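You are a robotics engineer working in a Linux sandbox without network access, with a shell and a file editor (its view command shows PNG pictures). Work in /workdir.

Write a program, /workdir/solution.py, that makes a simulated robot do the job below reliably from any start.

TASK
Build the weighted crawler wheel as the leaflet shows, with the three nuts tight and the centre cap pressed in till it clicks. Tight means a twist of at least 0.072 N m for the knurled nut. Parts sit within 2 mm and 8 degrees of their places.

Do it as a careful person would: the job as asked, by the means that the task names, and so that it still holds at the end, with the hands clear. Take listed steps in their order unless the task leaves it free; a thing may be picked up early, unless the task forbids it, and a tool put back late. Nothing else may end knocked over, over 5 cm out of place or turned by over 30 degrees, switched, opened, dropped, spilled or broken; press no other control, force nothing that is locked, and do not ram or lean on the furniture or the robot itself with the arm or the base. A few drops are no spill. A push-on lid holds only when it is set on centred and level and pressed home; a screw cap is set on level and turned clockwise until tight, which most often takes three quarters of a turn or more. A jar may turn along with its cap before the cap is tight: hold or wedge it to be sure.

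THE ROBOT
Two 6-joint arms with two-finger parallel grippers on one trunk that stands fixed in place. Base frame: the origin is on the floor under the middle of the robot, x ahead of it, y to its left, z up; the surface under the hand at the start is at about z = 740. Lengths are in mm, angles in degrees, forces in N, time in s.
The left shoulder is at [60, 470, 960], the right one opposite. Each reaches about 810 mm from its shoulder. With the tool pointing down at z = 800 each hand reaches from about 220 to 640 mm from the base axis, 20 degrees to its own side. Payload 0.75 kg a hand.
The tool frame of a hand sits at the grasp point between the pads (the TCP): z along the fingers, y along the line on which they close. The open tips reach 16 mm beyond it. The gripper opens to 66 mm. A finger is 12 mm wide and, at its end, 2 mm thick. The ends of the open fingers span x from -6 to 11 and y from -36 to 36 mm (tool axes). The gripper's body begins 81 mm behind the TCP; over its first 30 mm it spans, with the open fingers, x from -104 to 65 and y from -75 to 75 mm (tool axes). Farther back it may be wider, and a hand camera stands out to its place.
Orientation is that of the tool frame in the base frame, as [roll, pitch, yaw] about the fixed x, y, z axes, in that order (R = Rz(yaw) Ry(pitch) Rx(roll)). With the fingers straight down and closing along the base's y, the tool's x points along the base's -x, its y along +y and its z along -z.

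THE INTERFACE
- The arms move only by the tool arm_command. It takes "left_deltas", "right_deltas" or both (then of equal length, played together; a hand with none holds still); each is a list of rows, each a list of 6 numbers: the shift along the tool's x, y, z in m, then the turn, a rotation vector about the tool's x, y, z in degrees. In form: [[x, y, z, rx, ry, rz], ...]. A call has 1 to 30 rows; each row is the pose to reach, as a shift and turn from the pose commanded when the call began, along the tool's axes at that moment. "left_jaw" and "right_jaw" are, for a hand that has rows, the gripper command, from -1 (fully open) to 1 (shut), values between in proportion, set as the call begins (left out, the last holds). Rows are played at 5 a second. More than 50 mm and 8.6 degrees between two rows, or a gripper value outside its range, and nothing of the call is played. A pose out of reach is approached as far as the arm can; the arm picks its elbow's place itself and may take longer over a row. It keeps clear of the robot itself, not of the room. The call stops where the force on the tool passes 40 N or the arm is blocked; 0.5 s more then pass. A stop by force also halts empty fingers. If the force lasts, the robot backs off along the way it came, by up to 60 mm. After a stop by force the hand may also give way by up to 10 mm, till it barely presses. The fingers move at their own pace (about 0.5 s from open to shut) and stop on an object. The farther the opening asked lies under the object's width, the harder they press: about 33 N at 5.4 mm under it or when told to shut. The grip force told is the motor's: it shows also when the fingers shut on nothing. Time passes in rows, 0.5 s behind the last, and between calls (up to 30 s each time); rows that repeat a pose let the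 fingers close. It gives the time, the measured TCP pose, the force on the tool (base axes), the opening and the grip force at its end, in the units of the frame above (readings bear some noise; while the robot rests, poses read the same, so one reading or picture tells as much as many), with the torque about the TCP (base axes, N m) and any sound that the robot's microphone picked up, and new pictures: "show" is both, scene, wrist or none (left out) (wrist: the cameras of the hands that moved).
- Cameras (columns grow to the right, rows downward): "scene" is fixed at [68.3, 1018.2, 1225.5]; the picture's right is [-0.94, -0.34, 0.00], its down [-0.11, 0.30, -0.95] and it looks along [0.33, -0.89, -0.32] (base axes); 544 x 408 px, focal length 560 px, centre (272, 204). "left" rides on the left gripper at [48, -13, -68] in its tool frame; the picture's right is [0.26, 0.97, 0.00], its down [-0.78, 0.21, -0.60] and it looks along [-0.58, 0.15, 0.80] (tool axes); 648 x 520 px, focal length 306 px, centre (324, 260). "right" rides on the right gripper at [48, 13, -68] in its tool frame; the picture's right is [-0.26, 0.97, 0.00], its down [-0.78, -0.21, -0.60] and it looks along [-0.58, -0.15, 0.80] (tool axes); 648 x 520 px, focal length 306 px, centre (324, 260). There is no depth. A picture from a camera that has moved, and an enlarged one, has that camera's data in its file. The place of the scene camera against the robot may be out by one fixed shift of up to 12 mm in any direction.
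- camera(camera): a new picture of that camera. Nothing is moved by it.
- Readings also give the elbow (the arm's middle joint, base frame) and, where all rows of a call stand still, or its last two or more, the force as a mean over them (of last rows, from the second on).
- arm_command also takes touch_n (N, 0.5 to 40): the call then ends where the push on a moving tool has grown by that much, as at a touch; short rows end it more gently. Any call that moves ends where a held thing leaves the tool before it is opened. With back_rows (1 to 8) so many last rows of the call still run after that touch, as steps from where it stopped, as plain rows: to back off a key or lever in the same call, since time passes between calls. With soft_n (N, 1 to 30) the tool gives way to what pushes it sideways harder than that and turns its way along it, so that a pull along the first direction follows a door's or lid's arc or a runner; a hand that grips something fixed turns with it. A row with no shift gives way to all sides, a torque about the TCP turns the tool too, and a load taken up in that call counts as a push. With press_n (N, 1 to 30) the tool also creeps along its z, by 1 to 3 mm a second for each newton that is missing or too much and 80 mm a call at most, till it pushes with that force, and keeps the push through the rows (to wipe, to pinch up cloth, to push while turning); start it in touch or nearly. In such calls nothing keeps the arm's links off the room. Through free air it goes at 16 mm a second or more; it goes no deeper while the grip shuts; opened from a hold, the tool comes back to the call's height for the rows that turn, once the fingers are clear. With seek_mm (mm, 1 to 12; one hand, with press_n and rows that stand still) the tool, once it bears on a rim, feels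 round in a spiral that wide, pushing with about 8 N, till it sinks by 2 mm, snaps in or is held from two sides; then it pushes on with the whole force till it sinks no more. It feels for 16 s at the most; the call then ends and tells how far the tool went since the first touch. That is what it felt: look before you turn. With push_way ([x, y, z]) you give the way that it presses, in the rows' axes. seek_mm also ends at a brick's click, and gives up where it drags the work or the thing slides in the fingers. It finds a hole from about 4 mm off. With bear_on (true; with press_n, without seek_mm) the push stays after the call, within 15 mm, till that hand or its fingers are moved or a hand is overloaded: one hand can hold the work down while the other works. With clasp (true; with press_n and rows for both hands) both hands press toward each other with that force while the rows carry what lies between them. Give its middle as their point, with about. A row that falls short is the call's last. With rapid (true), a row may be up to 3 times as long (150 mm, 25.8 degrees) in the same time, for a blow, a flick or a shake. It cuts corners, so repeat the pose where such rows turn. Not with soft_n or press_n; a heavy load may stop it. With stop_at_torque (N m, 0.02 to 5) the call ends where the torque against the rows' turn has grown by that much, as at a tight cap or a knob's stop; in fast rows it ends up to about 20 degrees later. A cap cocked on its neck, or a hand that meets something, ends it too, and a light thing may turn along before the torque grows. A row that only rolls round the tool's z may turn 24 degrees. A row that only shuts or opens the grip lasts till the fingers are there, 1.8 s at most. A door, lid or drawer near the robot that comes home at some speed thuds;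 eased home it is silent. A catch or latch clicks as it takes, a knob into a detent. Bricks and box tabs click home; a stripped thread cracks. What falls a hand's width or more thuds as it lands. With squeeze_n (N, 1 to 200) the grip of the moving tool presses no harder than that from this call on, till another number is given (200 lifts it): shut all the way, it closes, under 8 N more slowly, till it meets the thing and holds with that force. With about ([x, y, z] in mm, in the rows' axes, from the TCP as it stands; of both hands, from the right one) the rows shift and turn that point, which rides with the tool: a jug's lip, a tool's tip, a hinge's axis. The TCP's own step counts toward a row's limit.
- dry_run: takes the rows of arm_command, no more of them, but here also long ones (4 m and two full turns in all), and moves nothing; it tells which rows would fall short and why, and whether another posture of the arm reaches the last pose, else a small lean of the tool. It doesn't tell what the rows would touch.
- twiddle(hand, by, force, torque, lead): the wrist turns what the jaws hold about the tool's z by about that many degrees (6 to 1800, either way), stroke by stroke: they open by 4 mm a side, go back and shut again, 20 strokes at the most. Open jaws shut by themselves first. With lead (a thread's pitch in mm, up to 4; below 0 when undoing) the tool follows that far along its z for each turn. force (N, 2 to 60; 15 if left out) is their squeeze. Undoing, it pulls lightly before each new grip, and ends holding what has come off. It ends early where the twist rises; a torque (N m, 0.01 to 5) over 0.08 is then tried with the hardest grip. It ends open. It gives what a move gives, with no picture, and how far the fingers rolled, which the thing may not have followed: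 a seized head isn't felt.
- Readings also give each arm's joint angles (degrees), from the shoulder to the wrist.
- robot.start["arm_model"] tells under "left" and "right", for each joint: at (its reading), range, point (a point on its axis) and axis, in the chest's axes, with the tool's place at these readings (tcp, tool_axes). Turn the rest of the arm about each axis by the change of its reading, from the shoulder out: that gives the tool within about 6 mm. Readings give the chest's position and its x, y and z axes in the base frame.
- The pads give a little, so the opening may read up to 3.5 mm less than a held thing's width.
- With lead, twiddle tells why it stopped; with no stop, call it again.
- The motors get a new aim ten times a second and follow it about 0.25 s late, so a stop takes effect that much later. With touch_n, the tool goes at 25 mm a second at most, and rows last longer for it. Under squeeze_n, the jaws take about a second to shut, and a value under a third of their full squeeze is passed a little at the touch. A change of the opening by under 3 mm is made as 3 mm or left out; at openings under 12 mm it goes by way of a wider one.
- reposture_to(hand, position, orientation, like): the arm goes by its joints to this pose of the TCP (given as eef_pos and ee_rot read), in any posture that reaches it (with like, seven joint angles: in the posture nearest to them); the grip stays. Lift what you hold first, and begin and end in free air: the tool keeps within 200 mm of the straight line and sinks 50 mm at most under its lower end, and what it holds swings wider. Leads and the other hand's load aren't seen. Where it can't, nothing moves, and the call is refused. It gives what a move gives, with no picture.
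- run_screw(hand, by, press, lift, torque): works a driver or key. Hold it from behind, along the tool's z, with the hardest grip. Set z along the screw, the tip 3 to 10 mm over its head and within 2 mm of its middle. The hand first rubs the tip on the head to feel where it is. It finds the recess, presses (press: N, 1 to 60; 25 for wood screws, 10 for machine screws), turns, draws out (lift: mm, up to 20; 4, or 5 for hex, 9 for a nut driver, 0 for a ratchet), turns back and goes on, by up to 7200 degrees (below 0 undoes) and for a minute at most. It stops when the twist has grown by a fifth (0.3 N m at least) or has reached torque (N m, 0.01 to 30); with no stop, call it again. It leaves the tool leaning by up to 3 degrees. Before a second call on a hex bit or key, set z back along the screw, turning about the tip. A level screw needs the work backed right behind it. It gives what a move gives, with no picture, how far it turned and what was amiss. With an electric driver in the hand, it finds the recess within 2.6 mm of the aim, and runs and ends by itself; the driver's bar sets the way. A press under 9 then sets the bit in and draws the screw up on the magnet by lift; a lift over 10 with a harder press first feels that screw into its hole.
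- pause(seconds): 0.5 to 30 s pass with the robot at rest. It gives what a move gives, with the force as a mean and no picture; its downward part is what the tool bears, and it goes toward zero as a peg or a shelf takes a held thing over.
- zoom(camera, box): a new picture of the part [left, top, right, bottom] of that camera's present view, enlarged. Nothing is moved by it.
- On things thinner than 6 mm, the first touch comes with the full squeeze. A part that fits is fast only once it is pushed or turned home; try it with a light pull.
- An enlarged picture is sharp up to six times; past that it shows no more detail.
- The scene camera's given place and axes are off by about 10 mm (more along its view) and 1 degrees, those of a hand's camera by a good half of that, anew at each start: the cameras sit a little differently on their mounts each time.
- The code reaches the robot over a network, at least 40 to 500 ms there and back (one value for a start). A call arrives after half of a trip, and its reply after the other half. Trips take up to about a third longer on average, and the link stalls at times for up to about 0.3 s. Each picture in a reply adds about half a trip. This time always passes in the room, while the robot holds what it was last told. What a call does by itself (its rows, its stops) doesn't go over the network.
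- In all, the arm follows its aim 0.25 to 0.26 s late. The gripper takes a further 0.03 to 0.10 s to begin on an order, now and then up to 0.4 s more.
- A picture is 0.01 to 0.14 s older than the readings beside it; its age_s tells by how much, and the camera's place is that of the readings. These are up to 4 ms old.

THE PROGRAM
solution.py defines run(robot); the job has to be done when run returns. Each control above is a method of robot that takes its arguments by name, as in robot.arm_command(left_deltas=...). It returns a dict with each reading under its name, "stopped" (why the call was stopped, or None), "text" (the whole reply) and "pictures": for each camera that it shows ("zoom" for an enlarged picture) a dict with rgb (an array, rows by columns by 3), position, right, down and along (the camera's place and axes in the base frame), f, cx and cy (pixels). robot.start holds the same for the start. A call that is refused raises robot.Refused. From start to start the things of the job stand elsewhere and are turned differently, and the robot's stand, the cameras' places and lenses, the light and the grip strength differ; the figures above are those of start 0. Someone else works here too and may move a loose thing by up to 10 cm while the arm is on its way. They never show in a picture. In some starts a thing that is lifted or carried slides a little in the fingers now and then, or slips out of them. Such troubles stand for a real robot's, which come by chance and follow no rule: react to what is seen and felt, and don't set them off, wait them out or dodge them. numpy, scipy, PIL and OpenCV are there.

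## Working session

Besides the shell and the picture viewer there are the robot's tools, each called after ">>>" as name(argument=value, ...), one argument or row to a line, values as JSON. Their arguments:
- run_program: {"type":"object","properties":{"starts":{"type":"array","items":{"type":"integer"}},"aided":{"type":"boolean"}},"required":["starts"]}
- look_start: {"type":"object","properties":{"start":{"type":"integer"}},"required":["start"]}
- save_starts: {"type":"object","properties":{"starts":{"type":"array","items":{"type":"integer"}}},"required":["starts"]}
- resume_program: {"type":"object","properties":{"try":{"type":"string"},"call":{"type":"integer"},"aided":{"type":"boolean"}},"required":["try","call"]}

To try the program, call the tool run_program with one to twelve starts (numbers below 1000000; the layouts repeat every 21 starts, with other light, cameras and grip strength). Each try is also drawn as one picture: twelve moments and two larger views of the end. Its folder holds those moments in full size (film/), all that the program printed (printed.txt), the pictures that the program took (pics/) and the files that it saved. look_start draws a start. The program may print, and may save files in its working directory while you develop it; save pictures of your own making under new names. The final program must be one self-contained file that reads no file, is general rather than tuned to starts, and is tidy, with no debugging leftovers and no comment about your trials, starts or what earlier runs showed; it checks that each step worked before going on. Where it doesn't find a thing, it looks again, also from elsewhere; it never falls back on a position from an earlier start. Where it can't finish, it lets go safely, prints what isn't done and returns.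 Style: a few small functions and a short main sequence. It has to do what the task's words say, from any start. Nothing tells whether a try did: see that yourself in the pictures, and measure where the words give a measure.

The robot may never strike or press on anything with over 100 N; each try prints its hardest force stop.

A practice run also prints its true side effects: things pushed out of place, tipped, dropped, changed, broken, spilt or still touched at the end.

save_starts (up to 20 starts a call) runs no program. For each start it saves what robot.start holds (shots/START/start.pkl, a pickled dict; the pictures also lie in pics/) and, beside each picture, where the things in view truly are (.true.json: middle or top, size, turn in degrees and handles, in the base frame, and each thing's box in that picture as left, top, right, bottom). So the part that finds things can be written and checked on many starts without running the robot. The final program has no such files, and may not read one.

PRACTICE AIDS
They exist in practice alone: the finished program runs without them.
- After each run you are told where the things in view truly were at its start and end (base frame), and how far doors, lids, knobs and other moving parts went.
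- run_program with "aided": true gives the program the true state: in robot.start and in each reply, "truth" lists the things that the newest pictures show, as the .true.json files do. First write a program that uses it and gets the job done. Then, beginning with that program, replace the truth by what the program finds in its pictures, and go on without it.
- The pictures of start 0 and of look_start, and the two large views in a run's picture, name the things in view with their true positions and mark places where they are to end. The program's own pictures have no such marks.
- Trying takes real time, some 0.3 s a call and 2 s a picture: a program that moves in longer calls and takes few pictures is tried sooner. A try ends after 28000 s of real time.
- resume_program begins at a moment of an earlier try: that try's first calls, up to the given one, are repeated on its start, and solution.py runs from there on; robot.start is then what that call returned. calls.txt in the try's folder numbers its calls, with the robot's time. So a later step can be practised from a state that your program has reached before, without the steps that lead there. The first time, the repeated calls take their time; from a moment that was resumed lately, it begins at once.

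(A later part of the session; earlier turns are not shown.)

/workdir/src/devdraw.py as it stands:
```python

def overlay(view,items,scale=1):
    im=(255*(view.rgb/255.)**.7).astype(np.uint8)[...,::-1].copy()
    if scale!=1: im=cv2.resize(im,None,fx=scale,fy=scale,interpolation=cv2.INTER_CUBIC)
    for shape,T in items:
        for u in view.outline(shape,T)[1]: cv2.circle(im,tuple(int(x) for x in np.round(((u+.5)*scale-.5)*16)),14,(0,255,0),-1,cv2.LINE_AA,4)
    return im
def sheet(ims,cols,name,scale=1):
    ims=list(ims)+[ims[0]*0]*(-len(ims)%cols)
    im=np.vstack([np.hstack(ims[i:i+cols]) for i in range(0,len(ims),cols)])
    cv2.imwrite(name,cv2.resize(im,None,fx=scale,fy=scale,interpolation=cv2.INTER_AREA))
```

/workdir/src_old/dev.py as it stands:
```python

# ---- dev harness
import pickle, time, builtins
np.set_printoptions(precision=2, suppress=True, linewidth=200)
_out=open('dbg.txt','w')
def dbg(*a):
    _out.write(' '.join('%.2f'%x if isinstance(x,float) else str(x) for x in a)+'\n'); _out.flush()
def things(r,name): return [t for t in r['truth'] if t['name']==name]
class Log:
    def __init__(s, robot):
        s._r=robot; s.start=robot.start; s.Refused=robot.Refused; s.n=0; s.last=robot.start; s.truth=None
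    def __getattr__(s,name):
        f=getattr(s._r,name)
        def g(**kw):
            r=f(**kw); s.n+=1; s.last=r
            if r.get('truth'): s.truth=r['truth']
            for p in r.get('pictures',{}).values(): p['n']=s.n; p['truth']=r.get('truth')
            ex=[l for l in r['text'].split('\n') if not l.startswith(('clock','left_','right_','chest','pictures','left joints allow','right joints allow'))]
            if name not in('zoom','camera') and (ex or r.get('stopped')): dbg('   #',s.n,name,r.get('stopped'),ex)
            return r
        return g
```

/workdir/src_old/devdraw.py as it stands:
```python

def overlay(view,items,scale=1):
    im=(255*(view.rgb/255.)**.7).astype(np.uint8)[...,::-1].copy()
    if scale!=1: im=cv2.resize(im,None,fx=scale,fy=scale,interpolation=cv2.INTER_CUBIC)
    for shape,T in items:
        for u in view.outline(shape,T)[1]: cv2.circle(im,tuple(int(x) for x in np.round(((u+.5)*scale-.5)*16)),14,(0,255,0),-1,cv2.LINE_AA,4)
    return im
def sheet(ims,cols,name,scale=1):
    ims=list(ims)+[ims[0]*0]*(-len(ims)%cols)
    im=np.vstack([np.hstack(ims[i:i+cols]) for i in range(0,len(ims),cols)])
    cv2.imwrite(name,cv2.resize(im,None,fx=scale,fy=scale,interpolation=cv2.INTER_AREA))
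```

```bash
cd /workdir && ls && wc -l src/*.py *.py && cat mk.sh
```

```text
__pycache__
an1.py
an2.py
an3.py
an4.py
an5.py
an6.py
an7.py
barrelobs.pkl
ctl.pkl
dv.py
f0.py
f1.py
f2.py
fingerfit.pkl
fingerpics.pkl
kin.py
lib0.py
m1.py
m2.py
m3.py
meas.py
mk.sh
mo.sh
mont.py
o1.py
o2.py
o3.py
o4.py
o5.py
off.py
off2.py
pics
rf.py
rf2.py
runs
s0.py
shots
solution.py
src
src_old
start0
surveypics.pkl
t1.py
t2.py
t3.py
t4.py
t5.py
tab.py
v
   259 src/a_core.py
   144 src/b_shapes.py
   143 src/c_vision.py
   221 src/d_cell.py
    48 src/dev.py
    11 src/devdraw.py
   214 src/f_handle.py
   138 src/g_build.py
    15 an1.py
    16 an2.py
    38 an3.py
    20 an4.py
    28 an5.py
    24 an6.py
    10 an7.py
    15 dv.py
    14 f0.py
    31 f1.py
    56 f2.py
    15 kin.py
    77 lib0.py
    22 m1.py
    15 m2.py
    18 m3.py
    98 meas.py
    11 mont.py
    20 o1.py
    23 o2.py
    13 o3.py
    10 o4.py
     8 o5.py
    10 off.py
    12 off2.py
    43 rf.py
    35 rf2.py
    11 s0.py
  1222 solution.py
    53 t1.py
    15 t2.py
    28 t3.py
    33 t4.py
    43 t5.py
    12 tab.py
  3292 total
#!/bin/bash
# mk.sh main.py [checkpoint files]
cat src/[a-h]_*.py src/dev.py src/devdraw.py $1 > solution.py; shift
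if [ -n "$1" ]; then echo "STATE='$(for f in "$@"; do cat $f; echo -n ' '; done)'" >> solution.py; fi
python -m py_compile solution.py && wc -l solution.py
```

```bash
cd /workdir && cat src/a_core.py src/b_shapes.py
```

```text
"""Builds the weighted crawler wheel with two soft arms and their hand cameras.

Lengths are in mm and angles in degrees. A pose is a 4 x 4 matrix; most helpers also take stacks of them.
"""
from itertools import product

import cv2
import numpy as np
from numpy.linalg import inv, norm
from scipy.optimize import least_squares
from scipy.spatial import ConvexHull
from scipy.spatial.transform import Rotation

TABLE = 740.0
BOARD = 747.0
CRUISE = 803.0
STAND = (200, 835.0)


class Trouble(Exception):
    """A step did not work out."""


# ---------------------------------------------------------------- geometry

def shift(v):
    v = np.asarray(v, float)
    T = np.tile(np.eye(4), v.shape[:-1] + (1, 1))
    T[..., :3, 3] = v
    return T


def up(height):
    return shift(np.multiply.outer(height, (0, 0, 1)))


def turn(v):
    """The pose of a rotation vector."""
    v = np.asarray(v, float)
    T = shift(0 * v)
    T[..., :3, :3] = Rotation.from_rotvec(v.reshape(-1, 3), degrees=True).as_matrix().reshape(v.shape + (3,))
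    return T


def rx(angle):
    return turn(np.multiply.outer(angle, (1, 0, 0)))


def ry(angle):
    return turn(np.multiply.outer(angle, (0, 1, 0)))


def rz(angle):
    return turn(np.multiply.outer(angle, (0, 0, 1)))


def rotvec(T):
    return Rotation.from_matrix(T[..., :3, :3]).as_rotvec(degrees=True)


def origin(T):
    return T[..., :3, 3]


def carry(T, points):
    return np.asarray(points, float) @ np.swapaxes(T[..., :3, :3], -1, -2) + origin(T)[..., None, :]


def nudge(step, about):
    """A shift by step[:3] and a turn by step[3:] round the point `about`."""
    return shift(about + step[..., :3]) @ turn(step[..., 3:]) @ shift(-about)


def heading(v):
    return np.degrees(np.arctan2(v[..., 1], v[..., 0]))


def lean(T):
    """The angle between the pose's z axis and the vertical."""
    return np.degrees(np.arccos(np.clip(T[..., 2, 2], -1, 1)))


def polar(radius, angle, z=0.0):
    a = np.radians(angle)
    return np.stack(np.broadcast_arrays(radius * np.cos(a), radius * np.sin(a), z), -1)


def grid(*axes):
    """Every combination of the values, as one array for each axis."""
    return np.array(list(product(*axes)), float).T


# ---------------------------------------------------------------- the arms

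SHOULDER = {'left': np.array([60., 470, 960]), 'right': np.array([60., -470, 960])}
UPPER_ARM, FOREARM, HAND = (59.55, 0, 300), 300, 199.7
LOWEST = np.array([-170, -60, 37, -110, 12, -168])
HIGHEST = np.array([170, 66.5, 160, 110, 120, 168])


def forward(side, q):
    a = np.moveaxis(q, -1, 0)
    return (shift(SHOULDER[side]) @ rz(a[0]) @ ry(a[1]) @ shift(UPPER_ARM) @ ry(a[2]) @ up(FOREARM)
            @ rz(a[3]) @ ry(a[4]) @ rz(a[5]) @ up(HAND))


def inverse(side, T):
    """The joint angles for a tool pose; out of reach, the elbow comes out straight."""
    wrist = origin(T) - HAND * T[..., :3, 2] - SHOULDER[side]
    out, high, upper = norm(wrist[..., :2], axis=-1), wrist[..., 2], norm(UPPER_ARM)
    span = np.hypot(out, high)
    rise = np.arctan2(out, high) - np.arccos(np.clip((upper**2 + span**2 - FOREARM**2) / (2 * upper * span), -1, 1))
    fore = np.degrees(np.arctan2(out - upper * np.sin(rise), high - upper * np.cos(rise)))
    shoulder = np.degrees(rise - np.arctan2(UPPER_ARM[0], UPPER_ARM[2]))
    W = ry(-fore) @ rz(-heading(wrist)) @ T
    return np.stack([heading(wrist), shoulder, fore - shoulder, heading(W[..., :2, 2]), lean(W),
                     heading(W[..., 2, :2] * (-1, 1))], -1)


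def slack(q):
    """How far the joints keep from their limits, and the wrist from the robot's body; bad below zero."""
    upper, fore = np.radians(q[..., 1]), np.radians(q[..., 1] + q[..., 2])
    out = UPPER_ARM[0] * np.cos(upper) + UPPER_ARM[2] * np.sin(upper) + FOREARM * np.sin(fore)
    return np.minimum(np.minimum(q - LOWEST, HIGHEST - q).min(-1), (out - 250) / 4)


def sag(q):
    """How far gravity pulls each joint past its command."""
    a = np.radians(np.moveaxis(q, -1, 0))
    sin, cos = np.sin(a), np.cos(a)
    fore_sin, fore_cos = np.sin(a[1] + a[2]), np.cos(a[1] + a[2])
    tool = fore_sin * cos[4] + fore_cos * cos[3] * sin[4]
    return np.stack([0 * tool, .88 * (sin[1] + .2 * cos[1]) + .53 * fore_sin + .21 * tool, .56 * fore_sin,
                     -.41 * fore_sin * sin[3] * sin[4],
                     .37 * (fore_sin * cos[3] * cos[4] + fore_cos * sin[4]), 0 * tool], -1)


def friction(q):
    """How far each joint trails its command when it moves."""
    return (.03, .14, .18, .14, .2, .13) + abs(sag(q)) * (0, .6, .45, 0, .3, 0)


def pointing(side, point, tilt=0.0, sway=0.0, spin=0.0):
    """The tool at a point, pointing down but for a tilt away from the shoulder and a sway sideways."""
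    point = np.asarray(point, float)
    return shift(point) @ rz(heading(point - SHOULDER[side])) @ ry(180 - np.asarray(tilt)) @ rx(sway) @ rz(spin)


def camera_pose(picture):
    T = shift(picture['position'])
    u, _, v = np.linalg.svd(np.array([picture['right'], picture['down'], picture['along']]).T)
    T[:3, :3] = u @ v
    return T


class Arm:
    """One arm: its readings, its last command, and what the cameras have taught about its errors."""

    def __init__(self, robot, side):
        self.robot, self.side = robot, side
        self.error = np.zeros(12)
        self.note(robot.start)
        self.aim = self.q
        self.told_mount = self.mount = inv(forward(side, self.q)) @ camera_pose(robot.start['pictures'][side])
        self.load, self.parked, self.unsure = None, True, True

    def note(self, reply):
        T = shift(reply[self.side + '_eef_pos'])
        T[:3, :3] = Rotation.from_euler('xyz', reply[self.side + '_ee_rot'], degrees=True).as_matrix()
        self.q, self.opening = inverse(self.side, T), reply[self.side + '_opening']
        return reply

    def true(self, q, error=None):
        """Where the tool really is at these joint readings."""
        error = self.error if error is None else error
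        return forward(self.side, q + error[:6] + error[6:] * sag(q))

    def joints(self, T):
        """The joint readings at which the tool really is at T."""
        q = inverse(self.side, T) - self.error[:6]
        return q - self.error[6:] * sag(q)

    @property
    def pose(self):
        return self.true(self.q)

    def posture(self, q):
        """Go by the joints to q, which also makes the command known again."""
        self.aim = q - sag(q)
        T = forward(self.side, self.aim)
        angles = Rotation.from_matrix(T[:3, :3]).as_euler('xyz', degrees=True)
        self.note(self.robot.reposture_to(hand=self.side, position=origin(T).tolist(), orientation=angles.tolist()))
        self.unsure = False

    def play(self, aims, opening=None, **options):
        """Send joint commands as rows; gives the last reply."""
        if opening is not None:
            options[self.side + '_jaw'] = float(np.clip(1 - opening / 33, -1, 1))
        for first in range(0, len(aims), 30):
            batch = np.array(aims[first:first + 30])
            steps = inv(forward(self.side, self.aim)) @ forward(self.side, batch)
            options[self.side + '_deltas'] = np.c_[origin(steps) / 1000, rotvec(steps)].tolist()
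            reply = self.note(self.robot.arm_command(**options))
            self.aim = batch[-1]
            if reply['stopped'] or 'out of reach' in reply['text']:
                self.resume()
                raise Trouble(f"the {self.side} arm was stopped ({reply['stopped'] or 'out of reach'})")
        return reply

    def resume(self):
        """Go on after a stop, which sets the command to about where the arm is."""
        self.aim, self.unsure = self.q, True

    def between(self, a, b):
        """Rows from one joint command to another, none of them too long."""
        step = inv(forward(self.side, a)) @ forward(self.side, b)
        if norm(origin(step)) < 46 and norm(rotvec(step)) < 7.5:
            return [b]
        return self.between(a, (a + b) / 2) + self.between((a + b) / 2, b)

    def follow(self, way, rest=True, **options):
        """Run through joint readings, leading each joint by its sag and friction; `rest` drops the lead at the end."""
        way = np.vstack([self.q, way])
        aims = list(way[1:] - sag(way[1:]) + friction(way[1:]) * np.clip(np.diff(way, axis=0) / .03, -1, 1))
        aims = [self.aim] + aims + [aims[-1]] * 2 + [way[-1] - sag(way[-1])] * rest
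        return self.play([row for a, b in zip(aims, aims[1:]) for row in self.between(a, b)], **options)

    def line(self, *poses, speed=12.0, **options):
        """Go straight from one true pose to the next, by `speed` mm a row."""
        way = [self.pose]
        for T in poses:
            here = way[-1]
            step = np.r_[origin(T) - origin(here), rotvec(T @ inv(here))]
            count = 1 + int(max(norm(step[:3]) / speed, norm(step[3:]) / 6))
            way += list(nudge(np.linspace(0, step, count + 1)[1:], origin(here)) @ here)
        return self.follow(self.joints(np.array(way[1:])), **options)

    def jaws(self, opening, rows=3, **options):
        return self.play([self.aim] * rows, opening, **options)

    def press(self, force, rows, **options):
        """Creep straight down until the hand pushes with that force; gives the reply."""
        before = self.pose
        reply = self.play([self.aim] * rows, press_n=force, push_way=(-before[2, :3]).tolist(), **options)
        self.aim = inverse(self.side, up(self.pose[2, 3] - before[2, 3]) @ forward(self.side, self.aim))
        self.unsure = True
        return reply

    def roll(self, to, opening, wait, step=23.5, **options):
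        """Turn the last joint alone, after `wait` rows for the fingers; tells whether a twist stopped it."""
        aim, angle = self.aim, to - self.aim[5]
        angles = [0] * wait + list(np.linspace(0, angle, 2 + int(abs(angle) / step))[1:])
        options.update({self.side + '_deltas': [[0, 0, 0, 0, 0, a] for a in angles], self.side + '_jaw': 1 - opening / 33})
        reply = self.note(self.robot.arm_command(**options))
        self.aim, self.last = np.r_[aim[:5], to], reply
        if reply['stopped']:
            self.resume()
            self.play(self.between(self.aim, np.r_[aim[:5], self.q[5]]))
        return bool(reply['stopped'])


# ---------------------------------------------------------------- the shapes of the parts and the hand

def arc(radius, z, centre=(0, 0, 0), start=0, stop=360):
    """Points on a level arc and their tangents."""
    count = int(4 + (10 + 2.2 * radius) * (stop - start) / 360)
    a = start + (stop - start) * (np.arange(count) + .5) / count
    return np.c_[polar(radius, a, z) + centre, polar(1, a + 90)]


def segment(a, b, count=None):
    a, b = np.array(a, float), np.array(b, float)
    count = count or int(3 + norm(b - a) / 1.8)
    return np.c_[np.linspace(a, b, count + 2)[1:-1], np.tile((b - a) / norm(b - a), (count, 1))]


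def hexagon(flats, z):
    return [segment(polar(flats / 3**.5, a, z), polar(flats / 3**.5, a + 60, z)) for a in range(0, 360, 60)]


def tube(radius, bottom, top, bore=0.0, at=(0, 0, 0)):
    return np.array([at[0], at[1], bore, radius, bottom, top])


def behind_tube(points, eye, solid, margin):
    """Which points a tube, grown by the margin, hides from the eye."""
    bore, radius, bottom, top = solid[2:] + margin * np.array([-1, 1, -1, 1])
    ray, off = eye - points, points[:, :2] - solid[:2]
    ends = np.sort(np.clip((np.array([[bottom], [top]]) - points[:, 2]) / (ray[:, 2] + 1e-9), 0, 1), 0)
    nearest = np.clip(-(off * ray[:, :2]).sum(1) / (ray[:, :2]**2).sum(1), *ends)
    away = [norm(off + t[:, None] * ray[:, :2], axis=1) for t in (nearest, *ends)]
    return (ends[1] > ends[0]) & (away[0] < radius) & (np.maximum(away[1], away[2]) > bore)


class Shape:
    """Edges to look for, tubes whose outlines count as edges too, and cores that only hide things."""

    def __init__(self, edges, tubes=(), cores=()):
        self.fixed, self.tubes, self.cores = np.vstack(edges), list(tubes), list(tubes) + list(cores)
        self.radius = norm(self.fixed[:, :2], axis=1).max()
        self.height = self.fixed[:, 2].max()
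        self.middle = np.array([0, 0, self.height / 2])
        self.skin = np.vstack([arc(r, z, (x, y, 0))[::3, :3] for x, y, _, r, *ends in self.cores for z in ends] or [0])

    def hides(self, points, eye, margin):
        hidden = np.zeros(len(points), bool)
        for solid in self.cores:
            hidden |= behind_tube(points, eye, solid, margin)
        return hidden

    def edges(self, eye):
        """The points and tangents that an eye, given in the shape's own frame, can see."""
        found = [self.fixed]
        for x, y, _, radius, bottom, top in self.tubes:
            toward = eye[:2] - (x, y)
            half = np.degrees(np.arccos(min(1, radius / norm(toward))))
            found += [segment(polar(radius, a, bottom) + (x, y, 0), polar(radius, a, top) + (x, y, 0))
                      for a in heading(toward) + np.array([half, -half]) if half > 35]
        found = np.vstack(found)
        return found[~self.hides(found[:, :3], eye, -.06)]


STUDS = polar(23, np.arange(0, 360, 120))
BORES = polar(17.5, np.arange(30, 390, 60))
DECK, TYRE_TOP, STUD_TIP = 25.8, 42.8, 51.0
STUD_TUBES = [t for s in STUDS for t in (tube(1.8, DECK, 42, at=s), tube(2, 43, 49, at=s))]
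STUD_TIPS = [arc(1.1, STUD_TIP, s) for s in STUDS]

BARREL = Shape([arc(27.27, DECK), *hexagon(12.85, DECK), *[arc(6, DECK, b) for b in BORES], *STUD_TIPS],
               STUD_TUBES, [tube(27.27, 0, DECK)])
HUB = Shape([*hexagon(12, .4), *hexagon(12, 25.4), *hexagon(11.5, 0), *hexagon(11.5, 25.8), arc(2.15, 0), arc(2.15, 25.8),
             *[segment(polar(6.93, a, 0), polar(6.93, a, 25.8), 10) for a in range(0, 360, 60)]],
            [], [tube(6.05, .4, 25.4), tube(5.8, 0, 25.8)])
SLUG = Shape([arc(5.5, .8), arc(5.5, 30.2), arc(4.7, 31), arc(4.7, 0)], [tube(5.5, .8, 30.2)], [tube(4.7, 0, 31)])
WINDOWS = [edge for a in range(0, 360, 60) for edge in (
    arc(19, 14, start=a + 9, stop=a + 51), segment(polar(9, a + 19.5, 14), polar(19, a + 9, 14)),
    segment(polar(9, a + 40.5, 14), polar(19, a + 51, 14)))]
FACE = Shape([arc(27.3, 14), arc(27.3, 0), arc(4.9, 14), *[arc(2.5, 14, s) for s in STUDS], *WINDOWS], [tube(27.3, 0, 14)])
TYRE = Shape([arc(28.4, 38), arc(28.4, 1.5), arc(60.8, 32.7), arc(60.2, 4.6)], [],
             [tube(60.2, 4.6, 32.7, 28.7), tube(50, 1.5, 38, 28.4)])
RING = Shape([*[arc(r, z) for r in (30.9, 18.7) for z in (0, 5.8)], *[arc(2.55, 5.8, s) for s in STUDS]],
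             [tube(30.9, 0, 5.8, 18.7)])
NUT = Shape([arc(5.9, 2), arc(5.9, 11), arc(5.3, 0), arc(3, 0), arc(2.2, 11)], [tube(6.5, 2, 11)], [tube(5.3, 0, 2)])
CAP = Shape([arc(7.9, 6), arc(7.9, 20), arc(5.95, 22), arc(4.45, .9), arc(3.5, 0), arc(4.45, 6)],
            [tube(7.9, 6, 20), tube(4.45, .9, 6)], [tube(5.95, 20, 22), tube(3.5, 0, .9)])


def on_studs(shape, height):
    """A part at a height on the barrel, with the studs that stand out of it."""
    top = shape.fixed[shape.fixed[:, 2] == shape.height] + (0, 0, height, 0, 0, 0)
    return Shape([top, *STUD_TIPS], STUD_TUBES)


FACED, RINGED = on_studs(FACE, DECK), on_studs(RING, DECK + FACE.height)

TIP = np.array([3.75, 0, 16.2])
FINGER = np.array([[(8.66, 0, 16.2), (8.66, 1.87, 16.2), (-1.16, 1.87, 16.2), (-1.16, 0, 16.2)],
                   [(15.8, 3.55, -20), (15.8, 17.95, -20), (-14.23, 17.95, -20), (-14.23, 3.55, -20)],
                   [(21, 4, -37), (21, 28, -37), (-21, 28, -37), (-21, 4, -37)],
                   [(20, 4, -52), (20, 33, -52), (-25, 33, -52), (-25, 4, -52)],
                   [(8, 4, -81), (8, 33, -81), (-25, 33, -81), (-25, 4, -81)]])
FINGER_FACES = [ConvexHull(FINGER[k:k + 2].reshape(-1, 3)).equations for k in range(4)]


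def behind_fingers(points, eye, opening, margin):
    """Which points the fingers hide from the eye; all in the tool's frame."""
    hidden = np.zeros(len(points), bool)
    for sign, faces in product((1, -1), FINGER_FACES):
        a, b = (((p * (1, sign, 1) - (0, opening / 2, 0)) @ faces[:, :3].T + faces[:, 3] - margin) for p in (points, eye))
        t = a / (a - b + 1e-9)
        enter, leave = np.where(a > 0, np.where(b > 0, 2, t), 0).max(1), np.where((a <= 0) & (b > 0), t, 1).min(1)
        hidden |= enter < leave
    return hidden


def finger_outline(opening, eye):
    """The edges of the two fingertips that stand out against the background."""
    edges = []
    for sign in (1, -1):
        tip, root = (FINGER[:2] + (0, opening / 2, 0)) * (1, sign, 1)
        edges.append(segment(tip[1], root[1]))
        if sign * eye[1] < opening / 2 - 3:
            edges += [segment(tip[0], tip[3]), segment(tip[3], root[3])]
    return Shape(edges)


def block(xs, ys, zs):
    return grid(xs, ys, zs).T


FINGER_SKIN = np.array([[np.interp(-z, -FINGER[:, 0, 2], FINGER[:, k, axis]) for axis in range(3)]
                        for z in (16.2, 13, 9, 4, -2, -10, -20, -37, -52, -81) for k in range(4)]).reshape(-1, 4, 3)
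FINGER_SKIN = np.concatenate([FINGER_SKIN, (FINGER_SKIN[:, :2] + FINGER_SKIN[:, :1:-1]) / 2], 1).reshape(-1, 3)
BODY_SKIN = np.vstack([block((-32, 3, 38), np.linspace(-78, 78, 9), (-81, -115)),
                       block((38, 52, 65), (-28, -14, 0, 14, 28), (-61, -85)),
                       block((-55, -72, -89, -106), (-34, -17, 0, 17, 34), (-103, -130)),
                       block((-35, 0, 35), (-35, 0, 35), (-150, -200))])


def hand_skin(opening):
    """Points all over the hand, in the tool's frame."""
    finger = FINGER_SKIN + (0, opening / 2, 0)
    return np.vstack([finger, finger * (1, -1, 1), BODY_SKIN])
```

```bash
cd /workdir && cat src/c_vision.py src/d_cell.py
```

```text
# ---------------------------------------------------------------- measuring in pictures

FREE = np.array([20., 20, 20, 30, 30, 30])
UPRIGHT = np.array([20., 20, 2, .7, .7, 30])


class View:
    """What a hand camera sees, or would see, at some joint readings."""

    def __init__(self, arm, q, rgb=None, f=306, cx=324, cy=260):
        self.rgb, self.f, self.centre = rgb, f, np.array([cx, cy]) - .5
        self.arm, self.q, self.opening, self.tool = arm, q, arm.opening, arm.true(q)
        self.camera = self.tool @ arm.mount
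        self.load = arm.load and (arm.load.shape, arm.load.grip)

    def project(self, points):
        local = carry(inv(self.camera), points)
        return local[..., :2] / np.maximum(local[..., 2:], 1e-3) * self.f + self.centre

    def hides(self, points, margin=.6):
        """Which points lie outside the picture, behind a finger or behind what the fingers hold."""
        hidden = (abs(self.project(points) - (323.5, 259.5)) > (320, 256)).any(1)
        points, eye = carry(inv(self.tool), points), origin(self.arm.mount)
        if self.opening is not None:
            hidden |= behind_fingers(points, eye, self.opening, margin)
        if self.load:
            shape, grip = self.load
            hidden |= shape.hides(carry(inv(grip), points), carry(inv(grip), [eye])[0], margin)
        return hidden

    def outline(self, shape, T):
        """The visible edge points of a shape: in space, in the picture, and their normals there."""
        edges = shape.edges(origin(inv(T) @ self.camera))
        points = carry(T, edges[:, :3])
        seen = ~self.hides(points)
        points, at = points[seen], self.project(points[seen])
        along = self.project(points + .01 * edges[seen, 3:] @ T[:3, :3].T) - at
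        return points, at, along[:, ::-1] * (1, -1) / (norm(along, axis=1, keepdims=True) + 1e-12)

    def nearest_edges(self, at, normal, span):
        """The offset along each normal to the best edge nearby, and how clear that edge is (0 to 1)."""
        steps = np.arange(-span - 1.5, span + 1.6, .5)
        spots = at[:, None] + steps[:, None] * normal[:, None]
        along = normal[:, None, ::-1] * (1, -1)
        image = self.rgb.astype(np.float32)
        profile = np.mean([cv2.remap(image, np.float32(spots + k * along), None, cv2.INTER_LINEAR,
                                     borderMode=cv2.BORDER_REPLICATE) for k in np.linspace(-2.4, 2.4, 5)], 0)
        profile = cv2.GaussianBlur(profile, (7, 1), 1.4)
        slope = norm(profile[:, 2:] - profile[:, :-2], axis=2)
        peak = (slope[:, 1:-1] >= slope[:, :-2]) & (slope[:, 1:-1] > slope[:, 2:])
        contrast = peak * slope[:, 1:-1] / (profile[:, 2:-2].mean(2) + 25)
        best = np.argmax(np.sqrt(contrast) * np.exp(-.5 * (steps[2:-2] / span)**2), 1)
        rows = np.arange(len(at))
        a, b, c = (slope[rows, best + k] for k in range(3))
        offset = steps[best + 2] + np.clip(.25 * (a - c) / np.minimum(a - 2 * b + c, -1e-6), -.5, .5)
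        return offset, np.clip((contrast[rows, best] - .02) / .05, 0, 1)


def refine(sights, T, doubt=FREE, spans=(10, 7, 5, 3, 2, 2), prior=None):
    """Fit the pose T to the edges in the (view, shape) pairs; `doubt` is how far it may be from the prior.

    Gives the pose and the share of the edge points that found a clear edge."""
    prior, middle = T if prior is None else prior, sights[0][1].middle[None]
    for span in spans:
        centre, slopes, offsets, weights = carry(T, middle)[0], [], [], []
        for view, shape in sights:
            points, at, normal = view.outline(shape, T)
            if len(points) < 8:
                return T, 0.0
            offset, weight = view.nearest_edges(at, normal, span)
            nudged = carry(nudge(.01 * np.eye(6), centre), points)
            slopes.append(((view.project(nudged) - at) * normal).sum(2).T / .01)
            offsets.append(offset)
            weights.append(weight)
        J, offset, weight = np.vstack(slopes), np.concatenate(offsets), np.concatenate(weights)
        gone = np.r_[centre - carry(prior, middle)[0], rotvec(T @ inv(prior))]
        step, scale = np.zeros(6), max(.6, span / 4)
        for _ in range(5):
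            w = weight / (1 + ((J @ step - offset) / scale)**2) * 30 / (len(offset) * scale**2)
            step = np.linalg.solve(J.T * w @ J + np.diag(doubt**-2.), J.T * w @ offset - gone / doubt**2)
        T = nudge(step, centre) @ T
    return T, float(np.mean(weight * np.exp(-.5 * ((J @ step - offset) / 1.2)**2)))


def candidates(view, shape, poses, reach):
    """Slide each pose over the picture by up to `reach` mm to where its edges match best; best first."""
    centre = carry(poses[0], shape.middle[None])
    per_mm = view.f / carry(inv(view.camera), centre)[0, 2]
    size = np.hypot(shape.radius, shape.height / 2) + 3
    fine = min(per_mm * 1.5, 12 / size**.55)
    half, wide = int(size * fine) + 4, int((size + reach) * fine) + 4
    zoom, at = fine / per_mm, view.project(centre)[0]
    image = cv2.GaussianBlur(np.log(view.rgb.astype(np.float32) + 20), (0, 0), max(.5, .5 / zoom))
    image = cv2.warpAffine(image, np.c_[zoom * np.eye(2), wide - zoom * at], (2 * wide + 1,) * 2,
                           borderMode=cv2.BORDER_REPLICATE)
    gx, gy = cv2.Sobel(image, -1, 1, 0) / 8, cv2.Sobel(image, -1, 0, 1) / 8
    field = np.dstack([(gx * gx - gy * gy).sum(2), 2 * (gx * gy).sum(2)])
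    field = cv2.GaussianBlur(field / ((gx * gx + gy * gy).sum(2)[..., None] + .05**2), (0, 0), .7)
    found = []
    for T in poses:
        _, spots, normal = view.outline(shape, T)
        u, v = np.clip(np.round((spots - at) * zoom).astype(int) + half, 0, 2 * half).T
        template = np.zeros((2 * half + 1, 2 * half + 1, 2), np.float32)
        np.add.at(template, (v, u), polar(1, 2 * heading(normal))[:, :2] / (len(u) + 10))
        _, score, _, where = cv2.minMaxLoc(cv2.matchTemplate(field, template, cv2.TM_CCORR))
        found.append((score, shift(view.camera[:3, :2] @ (np.add(where, half - wide) / fine)) @ T))
    return [T for _, T in sorted(found, key=lambda pair: -pair[0])]


def snap(arm, point=None, width=None):
    """A picture from the hand; with a point, enlarged so that it spans about `width` mm there."""
    if point is None:
        picture = arm.robot.camera(camera=arm.side)['pictures'][arm.side]
    else:
        local = carry(inv(arm.pose @ arm.mount), [point])[0]
        half = np.array([324, 260]) * np.clip(306 * width / local[2] / 520, 1 / 5, 1)
        at = np.clip(local[:2] / local[2] * 306 + (324, 260), half, (648, 520) - half)
        picture = arm.robot.zoom(camera=arm.side, box=np.r_[at - half, at + half].tolist())['pictures']['zoom']
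    q = inverse(arm.side, camera_pose(picture) @ inv(arm.told_mount))
    return View(arm, q, *(picture[key] for key in ('rgb', 'f', 'cx', 'cy')))


def locate(view, shape, poses, reach, doubt=FREE):
    """The best fit of a shape near the given poses, and its score."""
    fits = [refine([(view, shape)], T, doubt) for T in candidates(view, shape, poses, reach)[:4]]
    return max(fits, key=lambda fit: fit[1])


def find_mount(arm):
    """Learn where the camera really sits on the hand, from the fingers at three openings."""
    views, fits = {}, []
    for opening in (15, 40, 66):
        arm.jaws(opening)
        views[arm.opening] = view = snap(arm, origin(arm.pose @ up(5)), 110)
        view.camera, view.opening = arm.told_mount, None
    for start in grid((-5, 5), (-5, 5), (-6, 6)).T:
        sights = [(view, finger_outline(opening, origin(arm.told_mount) - start)) for opening, view in views.items()]
        fits.append(refine(sights, shift(start), np.array([9, 9, 9, .4, .4, .4]), (45, 30, 20, 12, 6, 3, 2), np.eye(4)))
    fingers, score = max(fits, key=lambda fit: fit[1])
    arm.mount = inv(fingers) @ arm.told_mount
    return score


# ---------------------------------------------------------------- the kinds of parts and the bench

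ALL_ROUND = np.arange(0, 360, 15)
THIRDS = np.arange(0, 360, 120)


class Kind:
    """A kind of part: its shape, how it may be held, and where it goes on the barrel.

    `width` is what the fingers span, `hold` the place on the part that they aim at, `repeat` the turn after which
    the part looks the same (0 if round), `entry` the height at which it meets the wheel and `rest` where it ends."""

    def __init__(self, name, shape, width, hold, yaws=ALL_ROUND, repeat=0, reversible=False, slant=0, pad=TIP[0],
                 places=((0, 0, 0),), turns=ALL_ROUND, entry=0.0, rest=0.0, guide=BARREL):
        self.name, self.shape, self.width, self.repeat, self.reversible = name, shape, width, repeat, reversible
        self.places, self.turns, self.entry, self.rest, self.guide = np.array(places, float), turns, entry, rest, guide
        self.small = bool(shape.radius < 10)
        yaw, pitch, depth = grid(yaws, range(-180, 180, 5) if self.small else range(-50, 51, 5), (1.5, 3, 4.5))
        self.grips = (rz(yaw) @ shift((0, *hold)) @ ry(180 - pitch) @ up(depth - TIP[2])
                      @ shift(np.outer(np.where(pitch == 0, pad, TIP[0]), (-1, 0, 0))))
        self.direct = abs(pitch) <= slant
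        stands = carry(self.grips, hand_skin(width))[..., 2].min(1) > .5
        self.costs = 100 * ~self.direct + 150 * ~stands + .2 * abs(pitch) - 8 * depth + 30 * (yaw % 60 > 0) * (repeat == 60)

    def turned_over(self, T):
        return T @ up(self.shape.height) @ rx(180)


BARRELS = Kind('barrel', BARREL, 54.5, (0, 17), repeat=120, slant=50)
HUBS = Kind('hex hub', HUB, 12.5, (0, 22), yaws=range(0, 360, 30), repeat=60, reversible=True,
            turns=np.arange(0, 360, 60), entry=DECK, rest=4)
SLUGS = Kind('brass slug', SLUG, 11, (0, 27), reversible=True, places=BORES, entry=DECK, rest=3.5)
FACES = Kind('spoked face', FACE, 54.6, (0, 9.5), repeat=120, turns=THIRDS, entry=STUD_TIP, rest=DECK)
TYRES = Kind('tyre', TYRE, 32, (44.4, 31), turns=THIRDS - 30, entry=38, rest=1, guide=FACED)
RINGS = Kind('bead ring', RING, 12.2, (24.8, 5.3), yaws=np.add.outer(THIRDS, (-60, -45, -30, -15, 0)).ravel(),
             repeat=120, reversible=True, turns=THIRDS, entry=STUD_TIP, rest=DECK + FACE.height, guide=FACED)
NUTS = Kind('knurled nut', NUT, 13, (0, 7.5), pad=0, places=STUDS, entry=STUD_TIP, rest=45.6, guide=RINGED)
CAPS = Kind('centre cap', CAP, 15.8, (0, 18), turns=np.arange(0, 360, 60), entry=DECK + FACE.height,
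            rest=DECK + FACE.height - 6, guide=FACED)

CORNER, PITCH, CELLS = np.array([150, -660]), 2, (350, 660)


def cells(points):
    """The squares of the bench's map under these points."""
    return np.clip(np.round((points[..., :2] - CORNER) / PITCH), 0, np.subtract(CELLS, 1)).astype(np.int32)


def lookup(chart, points):
    return chart[tuple(np.moveaxis(cells(points), -1, 0))]


def grown(chart, margin):
    size = 2 * int(margin / PITCH) + 1
    return cv2.dilate(chart, cv2.getStructuringElement(cv2.MORPH_ELLIPSE, (size, size)))


class Part:
    """A part where it was last seen; while it is held, `grip` is its pose in the tool's frame."""

    def __init__(self, kind, pose):
        self.kind, self.shape, self.pose, self.grip = kind, kind.shape, pose, None

    @property
    def middle(self):
        return origin(self.pose @ shift(self.shape.middle))


class Cell:
    """All that is known: the arms, the bench's heights, the loose parts and the wheel as far as it is built."""

    def __init__(self, robot):
        self.arms = [Arm(robot, side) for side in SHOULDER]
        self.ground = np.full(CELLS, TABLE, np.float32)
        self.ground[:(STAND[0] - CORNER[0]) // PITCH] = STAND[1]
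        self.barrel, self.loose, self.fitted = None, [], []
        self.sightings, self.places, self.setbacks = [], [], 0

    def wheel(self):
        """The shapes and poses of the barrel and all that is on it."""
        return [(BARREL, self.barrel.pose)] + [(kind.shape, self.barrel.pose @ T) for kind, T in self.fitted]

    def guide(self, shape):
        """A shape in the barrel's frame, hidden where the fitted parts hide it."""
        cores = [core + np.r_[origin(T)[:2], 0, 0, T[2, 3], T[2, 3]] for kind, T in self.fitted for core in kind.shape.cores]
        return Shape([shape.fixed], shape.tubes, shape.cores + cores)

    def relief(self, without=None):
        """The heights of the bench with everything on it."""
        heights = self.ground.copy()
        things = [(part.shape, part.pose) for part in self.loose if part is not without]
        for shape, T in things + (self.wheel() if without is not self.barrel else []):
            points = carry(T, shape.skin)
            outline = cv2.convexHull(cells(points)[:, ::-1].copy())
            heights = np.maximum(heights, cv2.fillConvexPoly(0 * heights, outline, float(points[:, 2].max())))
        return heights


# ---------------------------------------------------------------- moving about and learning the arms' errors

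def headroom(cell, arm, T):
    """How far the hand at T, with what it holds, is above the cruising height and the leaflet."""
    points = hand_skin(arm.opening)
    if arm.load:
        points = np.vstack([points, carry(arm.load.grip, arm.load.shape.skin)])
    points = carry(T, points)
    return (points[..., 2] - np.maximum(CRUISE, lookup(cell.ground, points) + 20)).min(-1)


def raised(cell, arm, T):
    return up(np.maximum(0, -headroom(cell, arm, T))) @ T


def rise(cell, arm, **options):
    if headroom(cell, arm, arm.pose) < -6:
        arm.line(raised(cell, arm, arm.pose), speed=15, **options)


def swing(cell, arm, T, **options):
    """Go over to T, or above it, at the cruising height or higher."""
    rise(cell, arm)
    if arm.unsure:
        arm.posture(np.clip(arm.q, LOWEST, HIGHEST))
    goal = arm.joints(raised(cell, arm, T))
    count = 1 + int((abs(goal - arm.q) / (4, 4, 6, 7, 7, 7)).max())
    way = arm.joints(raised(cell, arm, arm.true(np.linspace(arm.q, goal, count + 1)[1:])))
    arm.follow(np.clip(way, LOWEST - 3, HIGHEST + 2), **options)


def stance(arm, bearing, reach, tilt=0, z=950):
    """A pose in front of the shoulder; the bearing counts toward the middle of the bench."""
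    shoulder = SHOULDER[arm.side]
    return pointing(arm.side, shoulder * (1, 1, 0) + polar(reach, -np.sign(shoulder[1]) * bearing, z), tilt)


def park(cell, arm):
    if not arm.parked:
        swing(cell, arm, stance(arm, 14, 290))
    arm.parked = True


def travel(cell, arm, T, **options):
    """Swing over to T once the other arm is out of the way."""
    park(cell, cell.arms[arm is cell.arms[0]])
    arm.parked = False
    swing(cell, arm, T, **options)


def descend(arm, T):
    """Go down the last bit to T, and again if the readings show too much of a miss."""
    lead = np.zeros(3)
    for heights in ((8, 3, 0), (5, 5, 2, 0), (5, 5, 2, 0), (5, 5, 2, 0)):
        arm.line(*up(np.array(heights)) @ shift(lead) @ T)
        miss = origin(arm.pose @ shift(TIP)) - origin(T @ shift(TIP))
        dbg('      descend', miss)
        if norm(miss) < 1.7:
            return
        lead -= np.clip(miss, -3, 3) / 2


def viewpoints(cell, arm, point, distances, count):
    """Reachable poses that point the hand at a point, as unlike each other as may be."""
    tilt, sway, spin, distance = grid(range(-10, 50, 10), (-25, -12, 0, 12, 25), range(-120, 121, 30), distances)
    poses = pointing(arm.side, point, tilt, sway, spin) @ up(-distance)
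    slant = lean(poses @ ry(160))
    poses = poses[(slack(arm.joints(poses)) > 1) & (headroom(cell, arm, poses) > 0) & (slant < 42)]
    if not len(poses):
        return []
    spread = arm.joints(poses) * (3, 3, 1.5, 1, 1, .4)
    chosen = [np.argmin(norm(spread - spread.mean(0), axis=1))]
    while len(chosen) < count:
        chosen.append(np.argmax(norm(spread[:, None] - spread[chosen], axis=2).min(1)))
    return [poses[k] for k in chosen[:1] + sorted(chosen[1:], key=lambda k: spread[k, 5])]


def calibrate(cell):
    """Fit both arms' joint errors, and each place of the barrel, to all sightings of the barrel."""
    doubt = np.tile([2.] * 6 + [.7] * 6, 2)

    def misfit(x):
        out = [x[:24] / doubt]
        for arm, error in zip(cell.arms, x[:24].reshape(2, 12)):
            mine = [s[1:] for s in cell.sightings if s[0] == arm.side]
            if mine:
                place, q, seen = map(np.array, zip(*mine))
                at = x[24:].reshape(-1, 3)[place]
                deck = shift(at * (1, 1, 0)) @ up(TABLE + DECK) @ rz(at[:, 2])
                expected = inv(arm.true(q, error) @ arm.mount) @ deck
                off, far = origin(expected) - origin(seen), norm(origin(seen), axis=1, keepdims=True)
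                off -= .6 * origin(seen) * (off * origin(seen)).sum(1, keepdims=True) / far**2
                twist = (rotvec(inv(expected) @ seen) + 60) % 120 - 60
                out += [(off / (.002 * far)).ravel(), (twist / (.001 * far)).ravel()]
        return np.concatenate(out)

    x = least_squares(misfit, np.r_[cell.arms[0].error, cell.arms[1].error, np.ravel(cell.places)], loss='soft_l1',
                      f_scale=2, max_nfev=40).x
    cell.arms[0].error, cell.arms[1].error, cell.places = x[:12], x[12:24], list(x[24:].reshape(-1, 3))
    cell.barrel.pose = shift((*x[-3:-1], TABLE)) @ rz(x[-1])
    dbg('   rms', misfit(x)[24:].std(), cell.places[-1])


def study_barrel(cell, arm, distances, count):
    """Look at the barrel from several sides and learn the arm's errors from that; gives the good views' number."""
    good = 0
    for T in viewpoints(cell, arm, origin(cell.barrel.pose @ up(DECK)), distances, count):
        travel(cell, arm, T, opening=66)
        rough = not any(s[0] == arm.side for s in cell.sightings)
        view = snap(arm, origin(cell.barrel.pose @ up(DECK)), 190 if rough else 95)
        poses = cell.barrel.pose @ rz(np.arange(0, 120, 8) if rough else np.array([0]))
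        seen, score = locate(view, BARREL, poses, 60 if rough else 25)
        dbg('barrel', arm.side, score, origin(seen), lean(seen))
        if score > .5:
            good += 1
            place = np.r_[origin(seen)[:2], heading(seen[:, 0])]
            if not cell.places or not rough and norm(place - cell.places[-1]) > 20:
                cell.places.append(place)
            cell.sightings.append((arm.side, len(cell.places) - 1, view.q, inv(view.camera) @ seen @ up(DECK)))
            calibrate(cell)
    return good
```

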